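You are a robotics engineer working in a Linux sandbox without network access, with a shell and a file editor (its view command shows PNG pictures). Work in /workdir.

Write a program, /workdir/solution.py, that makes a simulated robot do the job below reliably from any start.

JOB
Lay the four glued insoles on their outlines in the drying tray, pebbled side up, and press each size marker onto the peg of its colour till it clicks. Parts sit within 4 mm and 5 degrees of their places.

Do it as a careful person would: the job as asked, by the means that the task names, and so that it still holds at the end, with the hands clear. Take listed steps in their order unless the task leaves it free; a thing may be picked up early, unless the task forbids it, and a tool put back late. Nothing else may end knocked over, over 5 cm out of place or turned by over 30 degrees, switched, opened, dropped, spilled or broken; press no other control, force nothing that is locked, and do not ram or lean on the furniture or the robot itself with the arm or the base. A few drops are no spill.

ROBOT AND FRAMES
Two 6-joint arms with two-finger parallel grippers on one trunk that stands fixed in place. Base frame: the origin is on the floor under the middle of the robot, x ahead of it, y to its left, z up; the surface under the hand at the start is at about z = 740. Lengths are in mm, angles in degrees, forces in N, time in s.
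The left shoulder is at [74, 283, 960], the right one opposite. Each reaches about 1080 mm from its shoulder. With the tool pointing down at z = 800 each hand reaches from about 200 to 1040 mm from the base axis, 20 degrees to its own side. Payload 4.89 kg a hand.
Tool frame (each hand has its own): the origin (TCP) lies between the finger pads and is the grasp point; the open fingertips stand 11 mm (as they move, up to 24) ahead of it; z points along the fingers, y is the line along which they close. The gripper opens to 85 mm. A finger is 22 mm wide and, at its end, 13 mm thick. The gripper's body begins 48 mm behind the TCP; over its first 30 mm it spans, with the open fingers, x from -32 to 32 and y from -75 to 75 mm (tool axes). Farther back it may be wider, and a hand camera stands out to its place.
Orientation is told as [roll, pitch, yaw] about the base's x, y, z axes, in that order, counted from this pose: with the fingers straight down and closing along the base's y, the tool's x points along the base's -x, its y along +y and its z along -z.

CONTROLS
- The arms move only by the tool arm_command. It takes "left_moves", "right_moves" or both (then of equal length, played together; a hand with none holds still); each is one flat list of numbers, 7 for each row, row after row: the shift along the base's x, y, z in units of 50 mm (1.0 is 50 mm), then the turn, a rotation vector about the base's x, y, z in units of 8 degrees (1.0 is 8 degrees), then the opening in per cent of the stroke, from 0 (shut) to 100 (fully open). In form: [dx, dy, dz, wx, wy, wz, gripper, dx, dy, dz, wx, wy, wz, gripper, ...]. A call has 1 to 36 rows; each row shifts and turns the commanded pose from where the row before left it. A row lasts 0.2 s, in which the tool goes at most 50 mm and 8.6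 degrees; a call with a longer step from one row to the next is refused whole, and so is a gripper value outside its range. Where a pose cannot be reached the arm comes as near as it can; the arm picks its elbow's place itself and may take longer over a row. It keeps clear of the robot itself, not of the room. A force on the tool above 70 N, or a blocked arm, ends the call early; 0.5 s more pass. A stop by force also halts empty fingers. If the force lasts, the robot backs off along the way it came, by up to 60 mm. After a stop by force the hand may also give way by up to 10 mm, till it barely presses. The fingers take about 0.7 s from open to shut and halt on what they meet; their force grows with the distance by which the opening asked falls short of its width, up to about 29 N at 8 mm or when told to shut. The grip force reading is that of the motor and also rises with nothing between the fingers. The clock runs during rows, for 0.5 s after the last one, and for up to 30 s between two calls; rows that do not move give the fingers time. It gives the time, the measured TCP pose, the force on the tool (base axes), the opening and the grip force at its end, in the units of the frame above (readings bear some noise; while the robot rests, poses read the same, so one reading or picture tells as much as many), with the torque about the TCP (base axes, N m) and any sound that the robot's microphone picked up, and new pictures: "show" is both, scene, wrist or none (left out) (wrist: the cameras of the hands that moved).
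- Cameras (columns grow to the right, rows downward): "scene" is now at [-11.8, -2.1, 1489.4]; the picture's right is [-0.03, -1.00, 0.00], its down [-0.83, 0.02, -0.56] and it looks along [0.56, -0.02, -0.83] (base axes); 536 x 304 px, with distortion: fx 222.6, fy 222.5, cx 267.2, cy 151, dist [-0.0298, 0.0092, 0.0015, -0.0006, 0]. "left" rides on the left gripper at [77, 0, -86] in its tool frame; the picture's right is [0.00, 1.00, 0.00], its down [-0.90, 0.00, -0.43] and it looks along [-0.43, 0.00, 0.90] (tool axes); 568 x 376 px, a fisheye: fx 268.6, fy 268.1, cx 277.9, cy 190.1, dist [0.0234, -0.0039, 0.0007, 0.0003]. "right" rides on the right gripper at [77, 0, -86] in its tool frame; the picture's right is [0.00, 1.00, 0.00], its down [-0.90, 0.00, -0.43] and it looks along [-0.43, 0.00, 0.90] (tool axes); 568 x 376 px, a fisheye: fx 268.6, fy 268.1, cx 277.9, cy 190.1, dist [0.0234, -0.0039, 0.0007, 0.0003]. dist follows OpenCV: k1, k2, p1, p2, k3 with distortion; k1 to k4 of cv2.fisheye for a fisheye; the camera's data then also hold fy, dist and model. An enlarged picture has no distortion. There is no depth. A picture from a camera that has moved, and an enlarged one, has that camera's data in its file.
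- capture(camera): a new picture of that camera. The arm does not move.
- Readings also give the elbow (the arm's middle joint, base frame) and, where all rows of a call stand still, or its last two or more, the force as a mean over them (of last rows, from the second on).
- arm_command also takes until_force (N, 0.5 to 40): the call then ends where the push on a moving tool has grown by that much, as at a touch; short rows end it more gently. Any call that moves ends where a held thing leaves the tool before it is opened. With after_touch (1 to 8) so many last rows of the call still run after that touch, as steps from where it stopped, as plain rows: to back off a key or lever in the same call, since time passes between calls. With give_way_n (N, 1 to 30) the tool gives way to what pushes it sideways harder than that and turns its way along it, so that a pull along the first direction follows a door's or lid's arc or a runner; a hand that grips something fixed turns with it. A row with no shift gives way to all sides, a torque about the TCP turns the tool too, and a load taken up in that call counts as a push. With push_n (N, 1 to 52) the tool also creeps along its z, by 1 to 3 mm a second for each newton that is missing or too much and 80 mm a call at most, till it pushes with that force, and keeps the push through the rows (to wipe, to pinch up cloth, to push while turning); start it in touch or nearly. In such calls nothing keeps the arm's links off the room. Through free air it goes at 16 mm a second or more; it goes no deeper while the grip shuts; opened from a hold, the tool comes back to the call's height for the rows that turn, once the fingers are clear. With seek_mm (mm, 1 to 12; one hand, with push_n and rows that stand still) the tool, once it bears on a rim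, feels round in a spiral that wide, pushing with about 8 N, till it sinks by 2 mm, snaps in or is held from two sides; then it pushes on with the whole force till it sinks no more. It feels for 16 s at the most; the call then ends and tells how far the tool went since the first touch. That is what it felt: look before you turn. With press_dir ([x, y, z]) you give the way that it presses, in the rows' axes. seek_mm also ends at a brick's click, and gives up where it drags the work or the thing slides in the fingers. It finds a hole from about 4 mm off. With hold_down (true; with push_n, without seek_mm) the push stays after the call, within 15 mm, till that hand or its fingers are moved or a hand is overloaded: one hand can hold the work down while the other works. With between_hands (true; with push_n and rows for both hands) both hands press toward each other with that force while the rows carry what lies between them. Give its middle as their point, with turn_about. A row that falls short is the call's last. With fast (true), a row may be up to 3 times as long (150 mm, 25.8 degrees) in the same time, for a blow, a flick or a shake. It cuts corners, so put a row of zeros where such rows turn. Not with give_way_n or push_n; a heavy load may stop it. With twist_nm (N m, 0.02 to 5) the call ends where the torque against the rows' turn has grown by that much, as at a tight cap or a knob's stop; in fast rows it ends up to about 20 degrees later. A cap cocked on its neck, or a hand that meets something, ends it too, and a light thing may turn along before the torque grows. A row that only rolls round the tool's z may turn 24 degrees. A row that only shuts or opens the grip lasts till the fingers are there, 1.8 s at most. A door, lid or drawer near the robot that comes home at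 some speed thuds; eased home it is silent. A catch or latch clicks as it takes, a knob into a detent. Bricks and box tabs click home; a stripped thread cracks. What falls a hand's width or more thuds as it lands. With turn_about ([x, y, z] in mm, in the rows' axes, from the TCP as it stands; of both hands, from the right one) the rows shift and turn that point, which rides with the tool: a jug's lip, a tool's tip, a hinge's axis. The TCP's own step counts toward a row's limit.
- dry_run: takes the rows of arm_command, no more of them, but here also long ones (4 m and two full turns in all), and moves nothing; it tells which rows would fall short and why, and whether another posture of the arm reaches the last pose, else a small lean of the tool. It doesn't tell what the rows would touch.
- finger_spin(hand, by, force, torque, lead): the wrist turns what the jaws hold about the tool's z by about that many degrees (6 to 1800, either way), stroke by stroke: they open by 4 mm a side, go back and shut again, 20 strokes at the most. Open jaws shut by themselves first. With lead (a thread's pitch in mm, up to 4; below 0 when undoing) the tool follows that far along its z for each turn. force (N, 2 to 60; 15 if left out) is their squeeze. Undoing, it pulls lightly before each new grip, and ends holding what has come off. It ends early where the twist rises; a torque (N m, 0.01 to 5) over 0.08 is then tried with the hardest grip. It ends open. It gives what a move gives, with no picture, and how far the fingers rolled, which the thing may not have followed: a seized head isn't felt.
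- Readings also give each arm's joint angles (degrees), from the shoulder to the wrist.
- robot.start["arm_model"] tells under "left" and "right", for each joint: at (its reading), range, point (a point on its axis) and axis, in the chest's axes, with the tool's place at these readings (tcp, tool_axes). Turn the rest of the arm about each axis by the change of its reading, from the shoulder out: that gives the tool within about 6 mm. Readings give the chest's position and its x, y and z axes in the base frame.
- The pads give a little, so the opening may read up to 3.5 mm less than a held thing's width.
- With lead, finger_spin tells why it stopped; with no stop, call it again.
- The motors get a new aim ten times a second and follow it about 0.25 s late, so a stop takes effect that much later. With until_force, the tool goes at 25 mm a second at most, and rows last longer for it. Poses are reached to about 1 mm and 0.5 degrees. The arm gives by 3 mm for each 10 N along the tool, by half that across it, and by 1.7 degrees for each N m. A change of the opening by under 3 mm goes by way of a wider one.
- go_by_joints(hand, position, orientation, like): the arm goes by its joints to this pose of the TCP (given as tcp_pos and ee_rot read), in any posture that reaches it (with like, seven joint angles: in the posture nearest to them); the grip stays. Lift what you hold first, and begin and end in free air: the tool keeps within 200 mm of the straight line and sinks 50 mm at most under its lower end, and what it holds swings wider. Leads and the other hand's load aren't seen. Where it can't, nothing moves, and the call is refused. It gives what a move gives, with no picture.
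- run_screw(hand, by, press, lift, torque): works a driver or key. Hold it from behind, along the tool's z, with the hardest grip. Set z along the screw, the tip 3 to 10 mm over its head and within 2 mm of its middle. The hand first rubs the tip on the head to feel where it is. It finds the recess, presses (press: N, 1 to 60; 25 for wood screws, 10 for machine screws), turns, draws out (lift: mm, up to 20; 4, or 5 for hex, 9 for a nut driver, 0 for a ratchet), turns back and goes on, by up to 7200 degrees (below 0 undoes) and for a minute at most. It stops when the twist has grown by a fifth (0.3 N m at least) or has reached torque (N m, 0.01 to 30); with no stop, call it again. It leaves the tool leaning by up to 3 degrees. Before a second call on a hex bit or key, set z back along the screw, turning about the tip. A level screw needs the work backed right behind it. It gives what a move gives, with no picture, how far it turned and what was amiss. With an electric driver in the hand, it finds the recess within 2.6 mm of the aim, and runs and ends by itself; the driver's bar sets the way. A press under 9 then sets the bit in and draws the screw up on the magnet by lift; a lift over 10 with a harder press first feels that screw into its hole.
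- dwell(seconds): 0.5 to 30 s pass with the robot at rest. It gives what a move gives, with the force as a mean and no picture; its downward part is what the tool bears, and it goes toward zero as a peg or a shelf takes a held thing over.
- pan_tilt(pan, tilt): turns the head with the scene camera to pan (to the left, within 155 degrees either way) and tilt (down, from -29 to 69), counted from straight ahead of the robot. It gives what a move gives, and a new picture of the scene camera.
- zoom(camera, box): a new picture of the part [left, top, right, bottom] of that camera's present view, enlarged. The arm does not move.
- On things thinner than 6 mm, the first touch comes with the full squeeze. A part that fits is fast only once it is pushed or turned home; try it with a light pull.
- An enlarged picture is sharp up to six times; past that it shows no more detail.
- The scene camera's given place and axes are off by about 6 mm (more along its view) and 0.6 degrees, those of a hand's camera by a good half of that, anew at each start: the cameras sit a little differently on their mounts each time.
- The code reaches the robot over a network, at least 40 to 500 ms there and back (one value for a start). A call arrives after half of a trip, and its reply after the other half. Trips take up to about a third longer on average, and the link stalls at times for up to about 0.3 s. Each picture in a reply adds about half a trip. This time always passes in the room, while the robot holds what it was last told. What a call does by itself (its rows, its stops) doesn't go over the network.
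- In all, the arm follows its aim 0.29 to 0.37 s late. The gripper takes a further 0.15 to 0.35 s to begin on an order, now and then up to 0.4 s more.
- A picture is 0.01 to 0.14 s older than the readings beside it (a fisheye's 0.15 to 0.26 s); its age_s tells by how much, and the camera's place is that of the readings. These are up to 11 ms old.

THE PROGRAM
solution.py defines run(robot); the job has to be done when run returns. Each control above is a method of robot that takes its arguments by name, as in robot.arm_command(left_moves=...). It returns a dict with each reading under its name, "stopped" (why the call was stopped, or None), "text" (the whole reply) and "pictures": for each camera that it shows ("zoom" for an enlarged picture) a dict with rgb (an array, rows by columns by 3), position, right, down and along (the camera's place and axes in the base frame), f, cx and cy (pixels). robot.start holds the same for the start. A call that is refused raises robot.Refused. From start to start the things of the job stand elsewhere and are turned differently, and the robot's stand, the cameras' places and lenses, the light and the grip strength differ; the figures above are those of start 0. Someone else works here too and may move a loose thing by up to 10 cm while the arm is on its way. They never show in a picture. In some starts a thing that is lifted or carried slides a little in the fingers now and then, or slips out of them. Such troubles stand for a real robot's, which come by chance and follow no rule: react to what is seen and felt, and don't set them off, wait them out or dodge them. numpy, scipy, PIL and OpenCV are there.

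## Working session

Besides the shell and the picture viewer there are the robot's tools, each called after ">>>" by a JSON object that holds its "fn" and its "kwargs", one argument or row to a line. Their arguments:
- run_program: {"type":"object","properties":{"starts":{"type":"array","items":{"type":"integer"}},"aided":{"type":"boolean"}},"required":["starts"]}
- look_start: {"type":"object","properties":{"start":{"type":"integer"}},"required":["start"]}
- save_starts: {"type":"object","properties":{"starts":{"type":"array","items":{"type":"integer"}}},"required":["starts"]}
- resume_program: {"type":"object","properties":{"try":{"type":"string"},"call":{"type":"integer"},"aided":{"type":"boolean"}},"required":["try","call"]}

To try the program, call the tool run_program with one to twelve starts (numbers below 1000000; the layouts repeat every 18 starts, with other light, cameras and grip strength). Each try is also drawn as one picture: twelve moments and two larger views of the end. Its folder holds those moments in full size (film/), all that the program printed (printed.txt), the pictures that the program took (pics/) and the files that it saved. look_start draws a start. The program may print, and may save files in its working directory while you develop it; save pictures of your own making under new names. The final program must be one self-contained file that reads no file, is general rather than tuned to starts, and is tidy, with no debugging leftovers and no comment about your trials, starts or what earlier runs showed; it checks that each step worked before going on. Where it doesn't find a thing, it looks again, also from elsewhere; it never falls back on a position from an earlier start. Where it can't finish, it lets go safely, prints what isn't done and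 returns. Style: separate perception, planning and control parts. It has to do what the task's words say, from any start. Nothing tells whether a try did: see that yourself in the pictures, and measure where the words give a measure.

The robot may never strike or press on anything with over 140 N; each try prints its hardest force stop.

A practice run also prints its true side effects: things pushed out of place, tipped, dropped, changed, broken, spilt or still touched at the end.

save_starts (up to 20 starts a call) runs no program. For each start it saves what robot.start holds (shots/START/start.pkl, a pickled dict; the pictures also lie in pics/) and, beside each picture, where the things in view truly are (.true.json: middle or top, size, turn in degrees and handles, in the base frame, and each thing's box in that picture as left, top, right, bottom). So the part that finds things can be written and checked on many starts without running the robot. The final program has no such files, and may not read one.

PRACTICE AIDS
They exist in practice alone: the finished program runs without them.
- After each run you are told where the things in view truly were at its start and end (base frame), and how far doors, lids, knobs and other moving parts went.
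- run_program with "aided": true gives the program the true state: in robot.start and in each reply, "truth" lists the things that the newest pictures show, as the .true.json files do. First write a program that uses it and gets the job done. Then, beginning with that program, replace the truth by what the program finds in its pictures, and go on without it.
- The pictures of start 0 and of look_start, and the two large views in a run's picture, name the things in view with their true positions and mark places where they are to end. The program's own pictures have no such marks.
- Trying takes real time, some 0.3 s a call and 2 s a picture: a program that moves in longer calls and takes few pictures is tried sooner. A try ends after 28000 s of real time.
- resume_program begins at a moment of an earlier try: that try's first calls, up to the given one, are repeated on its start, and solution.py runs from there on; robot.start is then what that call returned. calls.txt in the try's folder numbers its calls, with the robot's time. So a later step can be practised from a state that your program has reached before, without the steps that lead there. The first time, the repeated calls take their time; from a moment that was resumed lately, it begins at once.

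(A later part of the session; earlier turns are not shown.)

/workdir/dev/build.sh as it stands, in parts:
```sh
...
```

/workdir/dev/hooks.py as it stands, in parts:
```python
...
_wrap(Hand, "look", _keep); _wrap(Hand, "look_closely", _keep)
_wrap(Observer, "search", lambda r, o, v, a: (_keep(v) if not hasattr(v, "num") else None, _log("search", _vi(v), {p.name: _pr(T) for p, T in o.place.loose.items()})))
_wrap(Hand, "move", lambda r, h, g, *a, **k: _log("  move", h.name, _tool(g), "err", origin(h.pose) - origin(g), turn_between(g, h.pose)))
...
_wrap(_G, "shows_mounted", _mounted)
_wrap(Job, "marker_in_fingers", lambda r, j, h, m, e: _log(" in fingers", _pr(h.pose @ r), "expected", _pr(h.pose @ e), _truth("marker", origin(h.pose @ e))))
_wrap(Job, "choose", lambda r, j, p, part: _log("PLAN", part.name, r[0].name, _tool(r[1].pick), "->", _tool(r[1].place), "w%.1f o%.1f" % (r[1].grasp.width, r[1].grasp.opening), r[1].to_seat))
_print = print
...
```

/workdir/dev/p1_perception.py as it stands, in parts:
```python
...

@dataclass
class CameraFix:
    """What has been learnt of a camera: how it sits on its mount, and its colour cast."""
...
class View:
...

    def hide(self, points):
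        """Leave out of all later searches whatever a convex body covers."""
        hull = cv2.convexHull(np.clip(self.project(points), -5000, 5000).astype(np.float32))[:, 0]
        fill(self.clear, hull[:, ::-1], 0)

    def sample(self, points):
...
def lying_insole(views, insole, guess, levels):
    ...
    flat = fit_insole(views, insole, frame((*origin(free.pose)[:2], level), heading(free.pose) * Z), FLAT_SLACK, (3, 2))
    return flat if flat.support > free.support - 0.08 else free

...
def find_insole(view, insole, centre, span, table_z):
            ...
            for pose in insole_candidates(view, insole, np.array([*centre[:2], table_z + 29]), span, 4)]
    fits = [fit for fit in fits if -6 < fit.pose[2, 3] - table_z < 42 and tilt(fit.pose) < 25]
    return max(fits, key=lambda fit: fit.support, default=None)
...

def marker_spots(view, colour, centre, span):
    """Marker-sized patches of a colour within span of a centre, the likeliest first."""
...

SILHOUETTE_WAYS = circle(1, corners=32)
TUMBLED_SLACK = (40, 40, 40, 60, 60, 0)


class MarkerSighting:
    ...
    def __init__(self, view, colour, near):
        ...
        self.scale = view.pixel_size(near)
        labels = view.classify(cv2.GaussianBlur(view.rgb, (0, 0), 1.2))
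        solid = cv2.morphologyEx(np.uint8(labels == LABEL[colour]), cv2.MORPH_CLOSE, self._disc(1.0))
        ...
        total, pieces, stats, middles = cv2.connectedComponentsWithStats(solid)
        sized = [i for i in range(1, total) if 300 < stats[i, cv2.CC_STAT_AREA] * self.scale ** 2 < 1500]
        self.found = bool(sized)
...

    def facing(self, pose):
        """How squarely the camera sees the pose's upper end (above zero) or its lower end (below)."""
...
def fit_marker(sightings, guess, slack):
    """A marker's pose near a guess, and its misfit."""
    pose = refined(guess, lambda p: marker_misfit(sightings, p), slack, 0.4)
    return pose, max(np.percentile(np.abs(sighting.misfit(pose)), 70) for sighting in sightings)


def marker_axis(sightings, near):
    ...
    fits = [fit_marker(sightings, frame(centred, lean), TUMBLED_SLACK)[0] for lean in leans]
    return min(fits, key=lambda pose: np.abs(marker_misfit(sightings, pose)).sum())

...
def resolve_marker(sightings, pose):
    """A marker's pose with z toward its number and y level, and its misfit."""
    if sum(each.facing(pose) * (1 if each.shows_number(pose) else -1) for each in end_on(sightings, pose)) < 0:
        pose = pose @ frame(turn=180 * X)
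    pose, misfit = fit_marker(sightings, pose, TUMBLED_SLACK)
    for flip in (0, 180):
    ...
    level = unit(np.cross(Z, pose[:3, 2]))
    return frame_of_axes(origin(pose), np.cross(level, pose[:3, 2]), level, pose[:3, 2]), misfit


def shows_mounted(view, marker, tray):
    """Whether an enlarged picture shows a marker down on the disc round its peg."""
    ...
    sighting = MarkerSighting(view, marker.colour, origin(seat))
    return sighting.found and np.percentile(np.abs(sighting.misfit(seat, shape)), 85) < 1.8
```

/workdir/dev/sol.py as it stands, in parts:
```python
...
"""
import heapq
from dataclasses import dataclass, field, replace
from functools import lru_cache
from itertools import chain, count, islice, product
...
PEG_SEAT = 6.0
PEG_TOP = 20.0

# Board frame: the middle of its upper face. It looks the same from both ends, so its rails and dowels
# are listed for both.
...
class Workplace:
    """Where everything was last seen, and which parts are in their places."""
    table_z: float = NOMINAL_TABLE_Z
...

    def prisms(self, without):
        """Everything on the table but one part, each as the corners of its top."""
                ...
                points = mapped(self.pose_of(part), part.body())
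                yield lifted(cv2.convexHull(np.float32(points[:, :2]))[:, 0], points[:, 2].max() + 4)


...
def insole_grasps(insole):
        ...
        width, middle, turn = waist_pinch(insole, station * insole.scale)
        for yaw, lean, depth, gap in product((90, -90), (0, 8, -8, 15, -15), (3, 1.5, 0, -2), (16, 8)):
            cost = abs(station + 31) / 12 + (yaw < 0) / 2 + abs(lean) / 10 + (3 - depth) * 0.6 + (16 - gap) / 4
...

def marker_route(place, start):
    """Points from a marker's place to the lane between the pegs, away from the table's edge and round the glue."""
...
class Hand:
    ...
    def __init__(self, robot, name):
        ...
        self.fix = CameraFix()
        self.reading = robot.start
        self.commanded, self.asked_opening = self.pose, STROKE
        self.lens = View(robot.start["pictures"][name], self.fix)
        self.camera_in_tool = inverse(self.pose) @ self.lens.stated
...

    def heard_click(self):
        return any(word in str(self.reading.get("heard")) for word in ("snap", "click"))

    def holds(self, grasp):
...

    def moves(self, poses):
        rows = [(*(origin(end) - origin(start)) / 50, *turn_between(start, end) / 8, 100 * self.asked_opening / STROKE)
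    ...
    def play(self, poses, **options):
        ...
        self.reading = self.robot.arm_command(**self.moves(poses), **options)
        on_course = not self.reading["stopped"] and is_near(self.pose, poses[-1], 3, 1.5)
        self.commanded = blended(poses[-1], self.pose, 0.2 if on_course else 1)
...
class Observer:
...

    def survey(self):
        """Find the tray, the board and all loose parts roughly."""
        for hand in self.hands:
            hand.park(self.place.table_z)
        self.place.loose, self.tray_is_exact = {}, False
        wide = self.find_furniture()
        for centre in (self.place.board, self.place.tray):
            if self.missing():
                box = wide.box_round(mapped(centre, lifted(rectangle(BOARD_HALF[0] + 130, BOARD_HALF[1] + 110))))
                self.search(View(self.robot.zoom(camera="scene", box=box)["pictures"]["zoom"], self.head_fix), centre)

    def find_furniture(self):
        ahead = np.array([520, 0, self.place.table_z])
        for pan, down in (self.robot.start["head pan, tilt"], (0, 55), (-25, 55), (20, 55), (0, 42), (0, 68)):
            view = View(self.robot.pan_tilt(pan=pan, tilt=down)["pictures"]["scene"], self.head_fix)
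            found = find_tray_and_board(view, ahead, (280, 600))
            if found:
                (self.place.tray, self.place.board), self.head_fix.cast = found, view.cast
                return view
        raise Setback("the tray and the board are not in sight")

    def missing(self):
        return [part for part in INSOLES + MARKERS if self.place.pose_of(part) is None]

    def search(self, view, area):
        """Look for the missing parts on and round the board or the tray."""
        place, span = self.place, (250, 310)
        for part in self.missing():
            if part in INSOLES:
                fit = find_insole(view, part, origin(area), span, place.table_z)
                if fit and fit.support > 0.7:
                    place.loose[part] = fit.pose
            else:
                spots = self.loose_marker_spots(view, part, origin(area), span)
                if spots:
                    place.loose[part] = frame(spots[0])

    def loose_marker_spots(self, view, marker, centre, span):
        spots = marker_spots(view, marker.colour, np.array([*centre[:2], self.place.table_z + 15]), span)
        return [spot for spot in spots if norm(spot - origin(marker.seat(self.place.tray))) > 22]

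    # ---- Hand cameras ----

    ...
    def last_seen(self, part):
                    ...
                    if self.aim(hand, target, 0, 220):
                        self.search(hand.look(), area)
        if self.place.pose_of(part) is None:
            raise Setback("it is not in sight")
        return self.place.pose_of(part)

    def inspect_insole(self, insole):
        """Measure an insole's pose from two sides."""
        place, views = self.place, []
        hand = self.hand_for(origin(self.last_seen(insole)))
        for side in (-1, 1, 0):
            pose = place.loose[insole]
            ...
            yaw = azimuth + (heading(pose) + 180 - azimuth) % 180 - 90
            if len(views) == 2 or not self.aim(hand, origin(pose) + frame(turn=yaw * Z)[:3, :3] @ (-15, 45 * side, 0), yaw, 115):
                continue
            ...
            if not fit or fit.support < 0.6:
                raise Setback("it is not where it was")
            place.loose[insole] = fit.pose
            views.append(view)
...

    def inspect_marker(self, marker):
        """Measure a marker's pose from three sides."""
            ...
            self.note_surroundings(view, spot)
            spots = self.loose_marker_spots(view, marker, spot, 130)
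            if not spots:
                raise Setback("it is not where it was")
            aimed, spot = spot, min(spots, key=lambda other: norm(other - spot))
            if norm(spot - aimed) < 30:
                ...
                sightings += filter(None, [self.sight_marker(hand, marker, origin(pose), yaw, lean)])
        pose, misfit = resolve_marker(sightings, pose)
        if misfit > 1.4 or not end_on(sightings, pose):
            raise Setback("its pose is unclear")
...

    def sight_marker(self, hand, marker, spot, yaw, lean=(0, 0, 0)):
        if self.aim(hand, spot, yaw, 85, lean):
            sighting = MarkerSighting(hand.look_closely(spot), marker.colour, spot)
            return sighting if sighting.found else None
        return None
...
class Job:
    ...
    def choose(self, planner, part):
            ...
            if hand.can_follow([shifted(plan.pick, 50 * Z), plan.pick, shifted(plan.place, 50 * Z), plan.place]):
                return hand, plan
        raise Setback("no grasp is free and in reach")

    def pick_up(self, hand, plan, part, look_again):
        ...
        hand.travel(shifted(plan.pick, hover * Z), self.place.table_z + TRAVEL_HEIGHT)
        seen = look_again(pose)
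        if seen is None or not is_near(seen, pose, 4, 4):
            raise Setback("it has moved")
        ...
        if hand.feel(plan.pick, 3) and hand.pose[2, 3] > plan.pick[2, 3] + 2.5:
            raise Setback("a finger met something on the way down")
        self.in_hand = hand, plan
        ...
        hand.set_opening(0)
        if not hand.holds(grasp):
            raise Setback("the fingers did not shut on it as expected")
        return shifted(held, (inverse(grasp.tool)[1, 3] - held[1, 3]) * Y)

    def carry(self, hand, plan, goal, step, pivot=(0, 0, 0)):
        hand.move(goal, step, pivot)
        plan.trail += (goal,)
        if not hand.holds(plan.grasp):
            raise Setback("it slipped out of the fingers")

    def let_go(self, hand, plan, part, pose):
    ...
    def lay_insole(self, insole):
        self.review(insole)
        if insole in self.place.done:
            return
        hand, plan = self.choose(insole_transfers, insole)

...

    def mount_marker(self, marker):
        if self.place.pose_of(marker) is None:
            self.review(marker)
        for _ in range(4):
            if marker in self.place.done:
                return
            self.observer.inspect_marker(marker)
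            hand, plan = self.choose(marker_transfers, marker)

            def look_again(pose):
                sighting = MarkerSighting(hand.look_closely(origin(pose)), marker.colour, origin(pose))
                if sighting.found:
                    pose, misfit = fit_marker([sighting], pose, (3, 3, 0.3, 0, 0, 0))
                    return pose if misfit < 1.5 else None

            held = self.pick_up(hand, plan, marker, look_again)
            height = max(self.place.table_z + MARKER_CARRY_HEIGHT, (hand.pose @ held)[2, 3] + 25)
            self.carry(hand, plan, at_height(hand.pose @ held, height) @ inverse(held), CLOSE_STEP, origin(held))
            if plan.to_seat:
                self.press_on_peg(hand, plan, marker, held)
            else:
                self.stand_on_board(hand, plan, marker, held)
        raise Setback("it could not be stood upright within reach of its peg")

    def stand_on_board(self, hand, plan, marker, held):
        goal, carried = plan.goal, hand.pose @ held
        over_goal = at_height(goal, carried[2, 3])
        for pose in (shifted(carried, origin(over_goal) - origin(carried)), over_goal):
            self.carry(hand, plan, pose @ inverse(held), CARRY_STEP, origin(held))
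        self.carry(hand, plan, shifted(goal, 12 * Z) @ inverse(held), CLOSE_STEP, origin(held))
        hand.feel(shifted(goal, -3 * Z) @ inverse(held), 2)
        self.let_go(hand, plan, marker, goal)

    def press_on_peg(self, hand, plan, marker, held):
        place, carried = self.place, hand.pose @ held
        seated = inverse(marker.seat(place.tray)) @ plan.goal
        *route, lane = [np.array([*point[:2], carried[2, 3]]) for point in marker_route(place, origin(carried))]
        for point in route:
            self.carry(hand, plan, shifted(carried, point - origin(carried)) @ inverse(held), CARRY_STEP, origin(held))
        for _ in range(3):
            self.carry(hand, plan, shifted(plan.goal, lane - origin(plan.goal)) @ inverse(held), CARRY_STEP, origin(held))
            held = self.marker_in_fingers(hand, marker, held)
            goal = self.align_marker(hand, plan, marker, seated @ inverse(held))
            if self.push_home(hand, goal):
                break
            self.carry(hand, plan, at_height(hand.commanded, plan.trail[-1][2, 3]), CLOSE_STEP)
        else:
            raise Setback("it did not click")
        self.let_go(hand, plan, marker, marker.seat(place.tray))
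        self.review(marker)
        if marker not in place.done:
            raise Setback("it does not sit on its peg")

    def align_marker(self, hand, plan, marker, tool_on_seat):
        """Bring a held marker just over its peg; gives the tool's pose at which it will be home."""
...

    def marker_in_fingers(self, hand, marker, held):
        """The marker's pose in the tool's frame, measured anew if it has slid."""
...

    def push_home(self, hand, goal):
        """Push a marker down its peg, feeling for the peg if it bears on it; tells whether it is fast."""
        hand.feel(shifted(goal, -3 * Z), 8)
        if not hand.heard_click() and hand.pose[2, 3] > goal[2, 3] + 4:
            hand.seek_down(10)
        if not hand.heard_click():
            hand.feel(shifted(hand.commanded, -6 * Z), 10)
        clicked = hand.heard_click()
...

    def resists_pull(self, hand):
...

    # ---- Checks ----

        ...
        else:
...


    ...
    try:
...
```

```bash
cd /workdir/dev; cat > e_now.py <<'E'
from ed import *
sub(P0,"import heapq\n","import heapq\nfrom copy import copy\n")
sub(P0,'''PEG_TOP = 20.0
''','''PEG_TOP = 20.0
MARKER_LANE = -119.0
''')
sub(P1,"-6 < fit.pose[2, 3] - table_z < 42","-6 < fit.pose[2, 3] - table_z < 37")
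sub(P1,'''    def hide(self, points):
        """Leave out of all later searches whatever a convex body covers."""
        hull = cv2.convexHull(np.clip(self.project(points), -5000, 5000).astype(np.float32))[:, 0]
        fill(self.clear, hull[:, ::-1], 0)
''','''    def cells(self, points):
        return np.clip(self.project(points), -5000, 5000).astype(np.float32)[:, ::-1]

    def hide(self, points):
        """Leave out of all later searches whatever a convex body covers."""
        fill(self.clear, cv2.convexHull(self.cells(points).copy())[:, 0], 0)
''')
sub(P1,'''def marker_spots(view,''','''def without_prints(view, colour, tray, laid):
    """A view that leaves out the tray's own patches of a colour, but not the insoles laid over them."""
    patches = [circle(PEG_DISC_RADIUS + 1.5, PEGS[colour])]
    patches += [insole.outline(2.5) + insole.place for insole in INSOLES if insole.colour == colour]
    plain = np.ones_like(view.clear)
    for patch in patches:
        fill(plain, view.cells(mapped(tray, lifted(patch))), 0)
    for insole in laid:
        fill(plain, view.cells(mapped(insole.seat(tray), lifted(insole.outline(-3), INSOLE_EDGE_HEIGHT))), 1)
    view = copy(view)
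    view.clear = view.clear * plain
    return view


def marker_spots(view,''')
sub(P1,'''SILHOUETTE_WAYS = circle(1, corners=32)
''','''SILHOUETTE_WAYS = circle(1, corners=32)
CLEAR_OF_FINGERS = np.abs(SILHOUETTE_WAYS[:, 1]) > 0.8
''')
sub(P1,"labels = view.classify(cv2.GaussianBlur(view.rgb, (0, 0), 1.2))","labels = view.classify(cv2.GaussianBlur(view.rgb, (0, 0), 1.2), view.clear > 0)")
sub(P1,"if 300 < stats","if 180 < stats")
sub(P1,'''    def facing(self, pose):''','''    def error(self, pose):
        """How badly a pose fits. Shade may take a side off the silhouette, but it cannot add to it."""
        misfit = self.misfit(pose)
        return max(np.median(np.abs(misfit)), -np.percentile(misfit, 10))

    def facing(self, pose):''')
sub(P1,'''    """A marker's pose near a guess, and its misfit."""
    pose = refined(guess, lambda p: marker_misfit(sightings, p), slack, 0.4)
    return pose, max(np.percentile(np.abs(sighting.misfit(pose)), 70) for sighting in sightings)
''','''    """A marker's pose near a guess, and its mean error."""
    pose = refined(guess, lambda p: marker_misfit(sightings, p), slack, 0.4)
    return pose, np.mean([sighting.error(pose) for sighting in sightings])
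''')
sub(P1,'''    return min(fits, key=lambda pose: np.abs(marker_misfit(sightings, pose)).sum())''',
'''    return min(fits, key=lambda pose: np.log1p(np.square(marker_misfit(sightings, pose) / 0.8)).sum())''')
sub(P1,"and y level, and its misfit.","and y level, and its error.")
sub(P1,"    pose, misfit = fit_marker(sightings, pose, TUMBLED_SLACK)","    pose, error = fit_marker(sightings, pose, TUMBLED_SLACK)")
sub(P1,"level, pose[:3, 2]), misfit","level, pose[:3, 2]), error")
sub(P1,'''def shows_mounted(''','''def held_marker(sighting, tool, held):
    """A marker's pose in the tool's frame, where it may have slid or turned between the pads."""
    middle, offset = tool @ frame(origin(held)), shifted(held, -origin(held))

    def misfit(pose):
        return sighting.misfit(pose @ offset)[CLEAR_OF_FINGERS]

    if not sighting.found or np.median(np.abs(misfit(middle))) < 0.7:
        return held
    return inverse(tool) @ refined(middle, misfit, (3, 0, 3, 0, 5, 0), 0.4) @ offset


def shows_mounted(''')
sub(P1,"shape)), 85) < 1.8","shape)), 80) < 1.8")

# planning
between(P2,'''    """Where everything was last seen, and''','''    def prisms(''','''    """Where everything was last seen, which parts are in their places, and where the fingers found no hold."""
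    table_z: float = NOMINAL_TABLE_Z
    tray: np.ndarray = None
    board: np.ndarray = None
    loose: dict = field(default_factory=dict)
    done: set = field(default_factory=set)
    clicked: set = field(default_factory=set)
    shunned: list = field(default_factory=list)

    def pose_of(self, part):
        return part.seat(self.tray) if part in self.done else self.loose.get(part)

    def move_board(self, board):
        """Take a new pose for the board; the loose parts keep their places beside it."""
        if self.board is not None:
            board = board @ frame(turn=180 * Z * (abs(wrapped(heading(board) - heading(self.board))) > 90))
            self.loose = {part: board @ inverse(self.board) @ pose for part, pose in self.loose.items()}
        self.board = board

    def insole_levels(self, point):
        """The heights at which an insole can lie level: on rails, on pins, on the table or on another insole."""
        if (np.abs(mapped(inverse(self.tray), point)[:2]) < TRAY_HALF).all():
            return self.tray[2, 3] + np.array([TRAY_RAIL_TOP, TRAY_PIN_TOP])
        return [self.table_z, *(self.board[2, 3] + BOARD_RAIL_TOP + np.array([0, INSOLE_HEIGHT]))]

    def shun(self, tool, opening):
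        """Keep later grasps from reaching as deep as the fingertips do at a pose."""
        for finger in finger_points(opening):
            tip = mapped(tool, finger[finger[:, 2] > tip_reach(opening) - 1])
            self.shunned.append(prism_round(tip, tip[:, 2].min() + 1))

''')
sub(P2,'''@dataclass
class Workplace:''','''def prism_round(points, top):
    return lifted(cv2.convexHull(np.float32(points[:, :2]))[:, 0], top)


@dataclass
class Workplace:''')
sub(P2,'''                yield lifted(cv2.convexHull(np.float32(points[:, :2]))[:, 0], points[:, 2].max() + 4)
''','''                yield prism_round(points, points[:, 2].max() + (0.5 if part in INSOLES else 4))
        yield from self.shunned
''')
sub(P2,"(3, 1.5, 0, -2), (16, 8)","(3, 1.5, 0, -2, -3.5), (16, 8)")
between(P2,"def marker_route(",None,'''def marker_route(place, marker, start):
    """Points from a marker's place to one short of its peg, away from the table's edge and round the glue."""
    route, corners = [], []
    x, y, _ = mapped(inverse(place.board), start)
    if abs(x) < BOARD_HALF[0] and abs(y) > 100:
        route.append(mapped(place.board, (x, np.copysign(100, y), 0)))
    x, y, _ = mapped(inverse(place.tray), route[0] if route else start)
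    side = np.copysign(TRAY_HALF[0] + 25, x)
    if abs(x) > TRAY_HALF[0] or y > TRAY_HALF[1]:
        corners = [(side, y), (side, MARKER_LANE)] if y > TRAY_HALF[1] and abs(x) < abs(side) else [(side, MARKER_LANE)]
    if not corners or side * PEGS[marker.colour][0] < 0:
        corners.append((-8, MARKER_LANE))
    return route + list(mapped(place.tray, lifted(corners)))
''')

# control
sub(P3,'''        self.reading = robot.start
''','''        self.reading = robot.start
        self.clicked = False
''')
sub(P3,'''    def heard_click(self):
        return any(word in str(self.reading.get("heard")) for word in ("snap", "click"))
''','''    def listen(self):
        """Note whether a catch was last heard to snap in or to pop out."""
        heard = str(self.reading.get("heard"))
        snap, pop = max(heard.rfind("snap"), heard.rfind("click")), heard.rfind("pop")
        if snap != pop:
            self.clicked = snap > pop
''')
sub(P3,'''        on_course = not''','''        self.listen()
        on_course = not''')
between(P3,"    def survey(self):","    # ---- Hand cameras ----",'''    def survey(self):
        """Find the tray, the board and the loose parts roughly. A hidden part keeps its place by the board."""
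        for hand in self.hands:
            hand.park(self.place.table_z)
        wide = self.find_furniture()
        wanted = [part for part in INSOLES + MARKERS if part not in self.place.done]
        for area in (self.place.board, self.place.tray):
            if wanted:
                box = wide.box_round(mapped(area, lifted(rectangle(BOARD_HALF[0] + 130, BOARD_HALF[1] + 110))))
                view = View(self.robot.zoom(camera="scene", box=box)["pictures"]["zoom"], self.head_fix)
                wanted = [part for part in wanted if not self.search(view, area, part)]

    def find_furniture(self):
        ahead = np.array([520, 0, self.place.table_z])
        for pan, down in (self.robot.start["head pan, tilt"], (0, 55), (-25, 55), (20, 55), (0, 42), (0, 68)):
            view = View(self.robot.pan_tilt(pan=pan, tilt=down)["pictures"]["scene"], self.head_fix)
            found = find_tray_and_board(view, ahead, (280, 600))
            if found:
                self.place.tray, self.head_fix.cast, self.tray_is_exact = found[0], view.cast, False
                self.place.move_board(found[1])
                return view
        raise Setback("the tray and the board are not in sight")

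    def search(self, view, area, part):
        """Look for a part on and round the board or the tray; tells whether it was found."""
        if part in INSOLES:
            fit = find_insole(view, part, origin(area), (250, 310), self.place.table_z)
            poses = [fit.pose] if fit and fit.support > 0.78 else []
        else:
            poses = [frame(spot) for spot in self.spots_of(part, view, origin(area), (250, 310))]
        if poses:
            self.place.loose[part] = poses[0]
        return bool(poses)

    def unprinted(self, view, marker):
        return without_prints(view, marker.colour, self.place.tray, self.place.done.intersection(INSOLES))

    def spots_of(self, marker, view, centre, span):
        centre = np.array([*centre[:2], self.place.table_z + 15])
        return marker_spots(self.unprinted(view, marker), marker.colour, centre, span)

''')
sub(P3,"self.search(hand.look(), area)","self.search(hand.look(), area, part)")
sub(P3,'''        return self.place.pose_of(part)

    def inspect_insole''','''        return self.place.pose_of(part)

    def lose(self, part):
        del self.place.loose[part]
        raise Setback("it is not where it was")

    def inspect_insole''')
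sub(P3,"(-15, 45 * side, 0)","(-15, 65 * side, 0)")
between(P3,'''                raise Setback("it is not where it was")
            place.loose[insole] = fit.pose''',"    def inspect_marker",'''                self.lose(insole)
            place.loose[insole] = fit.pose
            views.append(view)
        if not views or not self.measure_insole(views, insole):
            raise Setback("its pose is unclear")
        pose = place.loose[insole]
        for view in views:
            view.hide(mapped(pose, insole.body()))
        for other in INSOLES:
            if other is not insole and other in place.loose and norm(origin(place.loose[other]) - origin(pose)) < 130:
                self.measure_insole(views, other)
        return pose

    def measure_insole(self, views, insole):
        """Renew an insole's pose from several views; tells whether they bear it out."""
        guess = self.place.loose[insole]
        fit = lying_insole(views, insole, guess, self.place.insole_levels(origin(guess)))
        if fit.support > 0.7:
            self.place.loose[insole] = fit.pose
        return fit.support > 0.7

''')
sub(P3,'''            spots = self.loose_marker_spots(view, marker, spot, 130)
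            if not spots:
                raise Setback("it is not where it was")
''','''            spots = self.spots_of(marker, view, spot, 130)
            if not spots:
                self.lose(marker)
''')
sub(P3,'''        pose, misfit = resolve_marker(sightings, pose)
        if misfit > 1.4 or''','''        pose, error = resolve_marker(sightings, pose)
        if error > 1.2 or''')
sub(P3,'''    def sight_marker(self, hand, marker, spot, yaw, lean=(0, 0, 0)):
        if self.aim(hand, spot, yaw, 85, lean):
            sighting = MarkerSighting(hand.look_closely(spot), marker.colour, spot)
''','''    def silhouette(self, hand, marker, spot):
        return MarkerSighting(self.unprinted(hand.look_closely(spot), marker), marker.colour, spot)

    def sight_marker(self, hand, marker, spot, yaw, lean=(0, 0, 0)):
        if self.aim(hand, spot, yaw, 85, lean):
            sighting = self.silhouette(hand, marker, spot)
''')
sub(P3,'''                return hand, plan
        raise''','''                return hand, plan
        self.place.shunned.clear()
        raise''')
sub(P3,'''        seen = look_again(pose)
''','''        self.place.shun(plan.pick, grasp.opening)
        seen = look_again(pose)
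''')
sub(P3,'''            raise Setback("a finger met''','''            self.place.shun(hand.pose, grasp.opening)
            raise Setback("a finger met''')
sub(P3,'''        return shifted(held, (inverse(grasp.tool)''','''        self.place.shunned.clear()
        del self.place.loose[part]
        return shifted(held, (inverse(grasp.tool)''')
between(P3,"    def mount_marker(","    def stand_on_board",'''    def mount_marker(self, marker):
        place = self.place
        if place.pose_of(marker) is None or is_near(place.pose_of(marker), marker.seat(place.tray), 35, 180):
            self.review(marker)
        for _ in range(4):
            if marker not in place.done:
                self.move_marker(marker)
        if marker not in place.done:
            raise Setback("it could not be stood upright within reach of its peg")
        if marker not in place.clicked:
            self.press_from_above(marker)

    def move_marker(self, marker):
        """Take a marker to its peg, or else set it down where a better grasp can be had."""
        self.observer.inspect_marker(marker)
        hand, plan = self.choose(marker_transfers, marker)

        def look_again(pose):
            sighting = self.observer.silhouette(hand, marker, origin(pose))
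            if not sighting.found:
                return None
            pose, error = fit_marker([sighting], pose, (3, 3, 0.3, 0, 0, 0))
            return pose if error < 1.5 else None

        held = self.pick_up(hand, plan, marker, look_again)
        height = max(self.place.table_z + MARKER_CARRY_HEIGHT, (hand.pose @ held)[2, 3] + 25)
        self.carry(hand, plan, at_height(hand.pose @ held, height) @ inverse(held), CLOSE_STEP, origin(held))
        if plan.to_seat:
            self.press_on_peg(hand, plan, marker, held)
        else:
            self.stand_on_board(hand, plan, marker, held)

''')
between(P3,"    def press_on_peg(","    def align_marker",'''    def press_on_peg(self, hand, plan, marker, held):
        place, carried = self.place, hand.pose @ held
        seated = inverse(marker.seat(place.tray)) @ plan.goal
        *route, halt = [np.array([*point[:2], carried[2, 3]]) for point in marker_route(place, marker, origin(carried))]
        for point in route:
            self.carry(hand, plan, shifted(carried, point - origin(carried)) @ inverse(held), CARRY_STEP, origin(held))
        for _ in range(3):
            self.carry(hand, plan, shifted(plan.goal, halt - origin(plan.goal)) @ inverse(held), CARRY_STEP, origin(held))
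            held = held_marker(self.observer.silhouette(hand, marker, origin(hand.pose @ held)), hand.pose, held)
            goal = self.align_marker(hand, plan, marker, seated @ inverse(held))
            if self.push_home(hand, goal):
                break
            self.carry(hand, plan, at_height(hand.commanded, plan.trail[-1][2, 3]), CLOSE_STEP)
        else:
            raise Setback("it does not go down on its peg")
        self.let_go(hand, plan, marker, marker.seat(place.tray))
        if hand.clicked:
            place.clicked.add(marker)
        self.confirm(marker)

''')
between(P3,"    def marker_in_fingers(","    # ---- Checks ----",'''    def push_home(self, hand, goal):
        """Push a marker down its peg, feeling for the peg if it bears on it; tells whether it went down."""
        def is_down():
            return hand.clicked or hand.pose[2, 3] < goal[2, 3] + 4

        hand.clicked = False
        hand.feel(shifted(goal, -5 * Z), 7)
        if not is_down():
            hand.seek_down(10)
        if is_down() and not hand.clicked:
            hand.feel(shifted(hand.commanded, -6 * Z), 8)
        return is_down()

    def press_from_above(self, marker):
        """Press with shut fingers on a marker that sits on its peg but was not heard to click."""
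        hand = self.observer.hand_for(origin(marker.seat(self.place.tray)))
        top = mapped(marker.seat(self.place.tray), MARKER_HALF_HEIGHT * Z)
        pressing = hand.arm.viewpoint(top, hand.arm.azimuth(top), tip_reach(0))
        if pressing is None:
            raise Setback("its peg is out of reach")
        hand.set_opening(0)
        hand.travel(shifted(pressing, 12 * Z), self.place.table_z + TRAVEL_HEIGHT)
        if not hand.feel(shifted(pressing, -10 * Z), 12):
            raise Setback("the fingers did not meet it")
        hand.rise(self.place.table_z + TRAVEL_HEIGHT, CLOSE_STEP)
        hand.set_opening(STROKE / 2)
        self.place.clicked.add(marker)
        self.confirm(marker)

''')
sub(P3,'''        self.review(insole)
        if insole not in self.place.done:
            raise Setback("it does not lie flat on its outline")
''','''        self.confirm(insole)
''')
sub(P3,'''            place.loose.pop(part, None)
''','''            place.loose.pop(part, None)
        else:
            place.clicked.discard(part)

    def confirm(self, part):
        self.review(part)
        if part not in self.place.done:
            raise Setback("it does not sit in its place")
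''')
sub(H,'''_wrap(Observer, "search", lambda r, o, v, a: (_keep(v) if not hasattr(v, "num") else None, _log("search", _vi(v), {p.name: _pr(T) for p, T in o.place.loose.items()})))''',
'''_wrap(Observer, "search", lambda r, o, v, a, p: (_keep(v) if not hasattr(v, "num") else None, _log("search", _vi(v), p.name, r and _pr(o.place.loose[p]))))''')
between(H,'_wrap(Job, "marker_in_fingers"','_wrap(Job, "choose"','''_wrap(_G, "held_marker", lambda r, s, t, e: _log(" in fingers", _vi(s.view), s.found and s.misfit(t @ e)[CLEAR_OF_FINGERS], _pr(t @ r), "expected", _pr(t @ e), _truth("marker", origin(t @ e))))
''')
E
python3 e_now.py && ./build.sh; grep -h "mounted" ../runs/*/log.txt | cut -c1-200
```

```text
[188|423]  mounted 188 True [0.3 0.4 0.5] (411.7 -95.5 763.0 | -89.2 t0.0) true[412.0, -96.0, 763.0] y-127.0 t0 z[752.0, 774.0]
[224|504]  mounted 224 True [0.3 0.5 0.6] (414.9 -294.9 763.0 | -89.2 t0.0) true[415.0, -295.0, 763.0] y71.0 t0 z[752.0, 774.0]
[252|546]  mounted 252 True [0.2 0.4 0.5] (411.7 -95.4 763.0 | -89.2 t0.0) true[412.0, -96.0, 763.0] y-127.0 t0 z[752.0, 774.0]
[256|552]  mounted 256 True [0.3 0.5 0.6] (414.8 -295.1 763.0 | -89.2 t0.0) true[415.0, -295.0, 763.0] y71.0 t0 z[752.0, 774.0]
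[261|549]  mounted 261 True [0.4 0.7 0.9] (448.9 -201.0 763.0 | -89.8 t0.0) true[449.0, -202.0, 764.0] y-172.0 t0 z[753.0, 775.0]
[178|417]  mounted 178 True [0.4 0.5 0.6] (660.7 -554.0 763.0 | 92.9 t0.0) true[661.0, -554.0, 763.0] y-72.0 t0 z[752.0, 774.0]
[82|159]  mounted 82 True [0.4 0.5 0.6] (462.1 -240.3 763.0 | -90.1 t0.0) true[461.0, -240.0, 763.0] y95.0 t0 z[752.0, 774.0]
[133|254]  mounted 133 True [0.4 0.7 0.8] (462.2 -439.1 763.0 | -90.2 t0.0) true[462.0, -439.0, 764.0] y107.0 t0 z[753.0, 775.0]
[71|156]  mounted 71 True [0.5 1.  1.1] (413.7 -150.4 763.0 | -88.4 t0.0) true[414.0, -151.0, 764.0] y27.0 t0 z[753.0, 775.0]
[134|273]  mounted 134 False [0.5 8.  9.3] (419.6 -349.9 763.0 | -88.4 t0.0) true[414.0, -151.0, 764.0] y27.0 t0 z[753.0, 775.0]
[138|280]  mounted 138 False [0.7 7.9 9.3] (419.5 -349.9 763.0 | -88.4 t0.0) true[414.0, -151.0, 764.0] y27.0 t0 z[753.0, 775.0]
[143|292]  mounted 143 False [0.6 8.  9.5] (419.8 -350.2 763.0 | -88.4 t0.0) true[414.0, -151.0, 764.0] y27.0 t0 z[753.0, 775.0]
```

```bash
cd /workdir/dev; cat > e_now.py <<'E'
from ed import *
sub(P3,'''        plan.trail += (goal,)
        if not hand.holds(plan.grasp):
            raise Setback("it slipped out of the fingers")
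''','''        plan.trail += (goal,)
        hand.check_hold(plan.grasp)
''')
sub(P3,'''    def moves(self, poses):''','''    def check_hold(self, grasp):
        if not self.holds(grasp):
            raise Setback("it is not held in the fingers")

    def moves(self, poses):''')
sub(P3,'''        if not hand.holds(grasp):
            raise Setback("the fingers did not shut on it as expected")
''','''        hand.check_hold(grasp)
''')
sub(P3,"if self.push_home(hand, goal):","if self.push_home(hand, plan, goal):")
sub(P3,"def push_home(self, hand, goal):","def push_home(self, hand, plan, goal):")
sub(P3,'''        if not is_down():
            hand.seek_down(10)''','''        hand.check_hold(plan.grasp)
        if not is_down():
            hand.seek_down(10)''')
E
python3 e_now.py && ./build.sh
cat > t1.py <<'E'
from lv import *
import re
B=load('011_start8')
for l in open('../runs/011_start8/log.txt'):
    if re.match(r'\[(15[5-9]|16[0-3])\|',l) and ('furn' in l or 'tray' in l or 'confirm' in l): print(l[:200].strip())
print([x for x in B[163].d['truth'] if 'marker' in x['name'] or 'tray' in x['name']])
C=load('011_start12')
views=[C[103],C[106]];SR,SL,LL,LR=INSOLES
f=lying_insole(views,SL,frame((579,153,769),-92*Z),[740,760,769]);print(pr(f.pose),f.support)
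for v in views: v.hide(mapped(f.pose,SL.body()))
for g in (frame((569.8+8,133.2,760.6),-88.4*Z),frame((569.8,133.2,763.6),-86.4*Z)):
    f2=lying_insole(views,LL,g,[740,760,769]);print(pr(f2.pose),f2.support)
print([(x['name'],x['centre'],x['yaw'],x['tilt']) for x in C[106].d['truth'] if 't insole' in x['name']])
E
python3 t1.py
```

```text
[156|331] furniture ['(536.5 -334.5 746.0 | -94.5 t0.0)', '(554.5 111.0 748.0 | 90.5 t0.0)'] [-1.5 -1.1]
[160|338]  confirm 160 ('(515.6 -320.0 746.0 | -94.5 t0.0)', 140)
[160|338]  tray 160 ('(515.6 -320.0 746.0 | -94.5 t0.0)', 140)
[163|344]  confirm 163 ('(515.5 -319.9 746.0 | -94.5 t0.0)', 129)
[{'name': 'drying tray', 'centre': [516.0, -320.0, 753.0], 'size': [410.0, 290.0, 27.0], 'yaw': -94.0, 'tilt': 0, 'foot_top_z': [740.0, 767.0]}, {'name': 'size marker', 'centre': [405.0, -189.0, 758.0], 'size': [24.0, 24.0, 22.0], 'yaw': -116.0, 'tilt': 90, 'foot_top_z': [744.0, 772.0]}, {'name': 'size marker', 'centre': [380.0, 246.0, 752.0], 'size': [24.0, 24.0, 22.0], 'yaw': 92.0, 'tilt': 90, 'foot_top_z': [736.0, 768.0]}]
(580.0 153.4 769.0 | -92.4 t0.0) 0.8263888888888888
(580.2 131.8 761.1 | -88.2 t3.6) 1.0
(580.2 131.8 761.1 | -88.2 t3.7) 1.0
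[('small left insole', [581.0, 153.0, 773.0], -93.0, 0), ('small right insole', [592.0, -187.0, 757.0], -91.0, 0), ('large left insole', [581.0, 132.0, 764.0], -88.0, 0), ('large right insole', [581.0, 340.0, 764.0], -89.0, 0)]
```

```bash
cd /workdir/dev; cat >> t1.py <<'E'
f3=fit_insole(views,LL,frame((580.2,131.8,760),-88.2*Z),FLAT_SLACK,(3,2));print(pr(f3.pose),f3.support)
for v in views:
    for p in (f2.pose,f3.pose):
        m,n=edge_misfit(v,LL,p,2);print(n,len(m(p)),np.round(m(p),1))
ims=[]
for v in views:
    im=bgr(v);im[v.clear==0]//=2
    im=cv2.resize(im,None,fx=3,fy=3,interpolation=cv2.INTER_CUBIC)
    for z in (0,7.2):
        for q in v.project(mapped(f3.pose,lifted(LL.outline(),z))): cv2.circle(im,tuple(int(x) for x in np.round(q*3+1)),1,(255,0,255) if z else (0,255,0),-1)
    c=(v.project(origin(f3.pose))*3).astype(int);ims.append(im[max(c[1]-330,0):c[1]+330,c[0]-200:c[0]+200])
mont(ims,'/workdir/pics/a.png',2)
E
python3 t1.py | tail -n +8
```

```text
(580.2 131.8 761.1 | -88.2 t3.7) 1.0
[('small left insole', [581.0, 153.0, 773.0], -93.0, 0), ('small right insole', [592.0, -187.0, 757.0], -91.0, 0), ('large left insole', [581.0, 132.0, 764.0], -88.0, 0), ('large right insole', [581.0, 340.0, 764.0], -89.0, 0)]
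(580.6 131.7 760.0 | -88.3 t0.0) 0.8764044943820225
89 90 [ 0.3  0.3  0.3  0.3  0.3  0.5  0.5 -0.  -0.2  0.3  0.5  0.5  0.5  0.  -0.  -0.3 -0.3  0.   0.3  0.  -0.1  0.2  0.3  0.   0.2  0.2  0.2  0.3  0.3  0.3  0.3  0.2  0.   0.   0.5  0.2 -0.   0.3  0.3
  0.   0.   0.   0.2  0.5  0.6  0.2 -0.  -0.   0.2  0.3  0.4  0.2 -0.  -0.3 -0.1  0.   0.2  0.2 -0.  -0.2 -0.2 -0.  -0.   0.5  0.4  0.  -0.2  0.2 -0.2 -0.2  0.  -0.2 -0.2 -0.6 -0.3 -0.4 -1.1  0.8
  0.8  0.8  0.8  0.8  0.8  0.8  0.8  0.6  0.5  0.6  0.8  0.5]
88 90 [ 0.8  0.8  0.8  0.8  0.8  0.8  0.8  0.3  0.2  0.6  0.8  0.8  0.7  0.5  0.2 -0.2 -0.1  0.3  0.3  0.  -0.1  0.3  0.3  0.   0.2  0.2  0.2  0.3  0.3  0.2  0.3  0.2  0.   0.2  0.5  0.2  0.   0.5  0.5
  0.2  0.3  0.2  0.3  0.6  0.5 -0.  -0.1 -0.1  0.2  0.5  0.3  0.3 -0.1 -0.3 -0.1  0.   0.2  0.2 -0.  -0.2 -0.2 -0.  -0.   0.5  0.5  0.2  0.2  0.4  0.2  0.2  0.4  0.4  0.6  0.4  0.4  0.6 -0.4  1.1
  0.8  1.   0.8  0.8  1.1  1.1  1.1  1.   0.8  0.8  1.1  1.1]
90 94 [-0.6 -0.8 -0.8 -0.5 -0.3 -0.5 -0.5 -0.5 -0.5 -0.3 -0.   0.   0.2  0.2  0.2 -0.   0.2  0.2  0.7  0.7  0.6  0.7  0.4  0.2  0.2  0.4  0.2  0.  -0.2 -0.2 -0.2 -0.2 -0.2 -0.  -0.3 -0.5 -0.5 -0.5 -0.3
 -0.3 -0.2 -0.2 -0.   0.9  0.5 -0.  -0.  -0.2 -0.2  0.   0.1 -0.1 -0.3 -0.3 -0.3 -0.1 -0.1 -0.1 -0.1 -0.1 -0.2  0.2 -0.5 -0.5 -0.5 -0.5  0.2  0.6  0.4  0.6  0.6  0.9  0.5  0.5  0.5  0.3  0.5  0.8
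  0.8  0.8  1.7  1.1  0.8  0.8  0.8  0.5  0.  -0.3 -0.6 -0.9 -0.9 -0.9 -0.6 -0.3]
89 92 [-0.  -0.3 -0.3 -0.  -0.  -0.1 -0.2 -0.3 -0.5 -0.3 -0.1 -0.  -0.  -0.2 -0.3 -0.5 -0.2  0.   0.4  0.2  0.   0.2 -0.  -0.2 -0.  -0.  -0.  -0.2 -0.2 -0.2 -0.3 -0.2 -0.  -0.  -0.3 -0.3 -0.3 -0.3 -0.1
 -0.3 -0.2 -0.1  0.2  0.7  0.2 -0.3 -0.4 -0.4 -0.4 -0.2 -0.2 -0.2 -0.4 -0.4 -0.3 -0.1 -0.1  0.   0.   0.   0.2  0.4 -0.3 -0.1 -0.1  1.1  0.6  0.8  1.   1.1  1.2  1.2  1.2  1.1  1.   1.2  1.3  1.4
  1.3  1.   0.8  0.6  0.6  0.5  0.2 -0.3 -0.3 -0.6 -0.6 -0.5 -0.3  0. ]
```

View /workdir/pics/a.png

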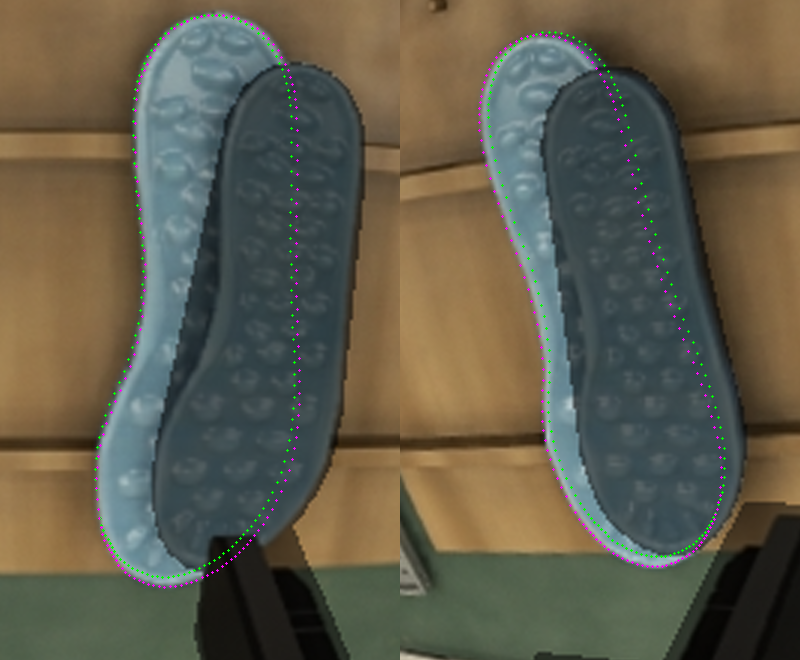

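```bash
cd /workdir/dev; sed -i 's/free.support - 0.08/free.support - 0.15/' p1_perception.py; ./build.sh
cat > t1.py <<'E'
from lv import *
B=load('011_start8')
ims=[]
for n,tray in ((157,frame((536.5,-334.5,746),-94.5*Z)),(160,frame((515.6,-320,746),-94.5*Z)),(163,frame((515.6,-320,746),-94.5*Z))):
    for col in ('yellow','red'):
        v=without_prints(B[n],col,tray,INSOLES)
        print(n,col,marker_spots(v,col,np.array([520,-200 if n>157 else 0,755.]),(250,310)))
        im=bgr(v);im[v.clear==0]=(255,0,255);ims.append(im)
mont(ims,'/workdir/pics/a.png',2)
A=load('011_start14')
pose=frame_of_axes((357.5,132.3,755.4),(-0.92,0,-0.38),(0,-1,0),(-0.38,0,0.92))
s=MarkerSighting(A[196],'red',origin(pose));p,e=fit_marker([s],pose,(3,3,.3,0,0,0));print(pr(p),e)
for run,n,col in (('011_start14',166,'yellow'),('011_start2',44,'yellow'),('011_start2',107,'red'),('011_start5',45,'yellow'),('011_start5',96,'red')):
    v=load(run)[n];tool=v.d['tool'];held=inverse(tool)@frame(mapped(tool,17*Z))
    s=MarkerSighting(v,col,origin(tool@held))
    print(run,n,s.misfit(tool@held)[CLEAR_OF_FINGERS],origin(held_marker(s,tool,held)),origin(inverse(tool)@frame([x for x in sorted(v.d['truth'],key=lambda x:norm(x['centre']-origin(tool)))][0]['centre'])))
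E
python3 t1.py
```

```text
157 yellow [array([ 414., -198.,  755.])]
157 red [array([390., 236., 755.])]
160 yellow []
160 red []
163 yellow [array([ 408., -186.,  755.])]
163 red []
(357.4 132.7 755.0 | 180.0 t22.4) 0.27318995637076665
011_start14 166 [ 1.36  1.45  1.54  1.77  1.79  1.86  1.92 -0.63 -0.89 -1.18 -1.24 -1.35 -1.35 -1.33] [ 0.45  0.   18.85] [ 0.88  0.32 17.7 ]
011_start2 44 [ 4.66  5.08  5.37  5.57  5.59  5.49  5.26 -1.97 -2.51 -2.86 -3.01 -3.18 -3.03 -2.72] [ 0.49  0.   24.06] [ 0.25  0.46 25.4 ]
011_start2 107 [-0.1  -0.24 -0.2  -0.06 -0.02  0.16  0.36  0.64  0.52  0.39  0.26  0.15  0.01 -0.08] [-0.  0. 17.] [ 0.57 -0.43 16.5 ]
011_start5 45 [-0.44 -0.45 -0.41 -0.16 -0.04  0.18  0.44  0.93  0.76  0.65  0.46  0.28  0.15  0.04] [ 0. -0. 17.] [ 0.09  0.46 16.9 ]
011_start5 96 [ 0.25  0.24  0.36  0.59  0.79  1.01  1.33  0.7   0.45  0.26  0.13 -0.16 -0.32 -0.4 ] [ 0.  0. 17.] [-0.11  0.39 18.4 ]
```

View /workdir/pics/a.png

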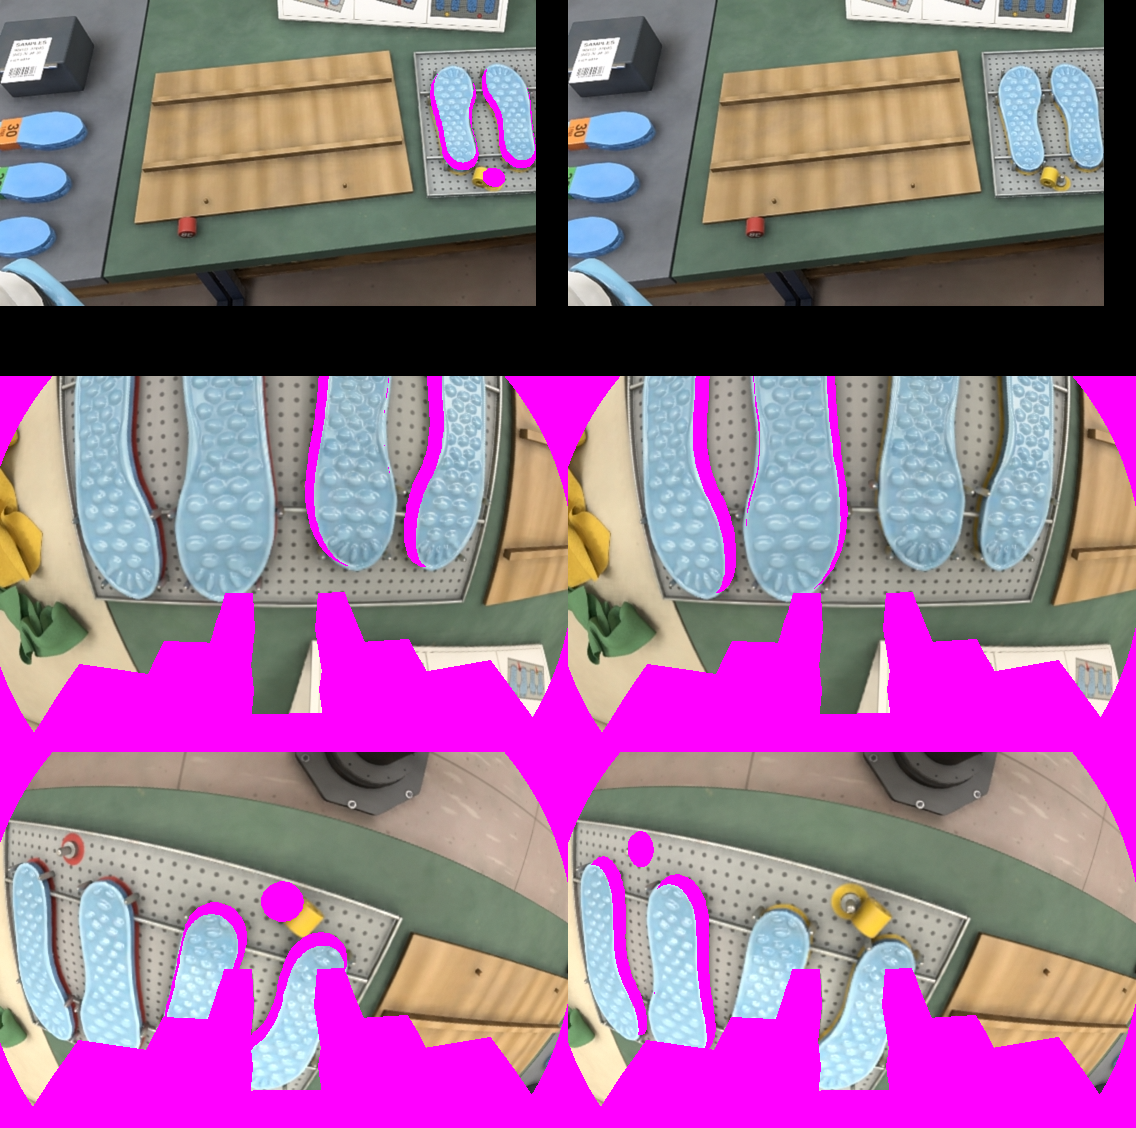

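```bash
cd /workdir/dev; ./build.sh hooks.py
```

```text
(no output)
```

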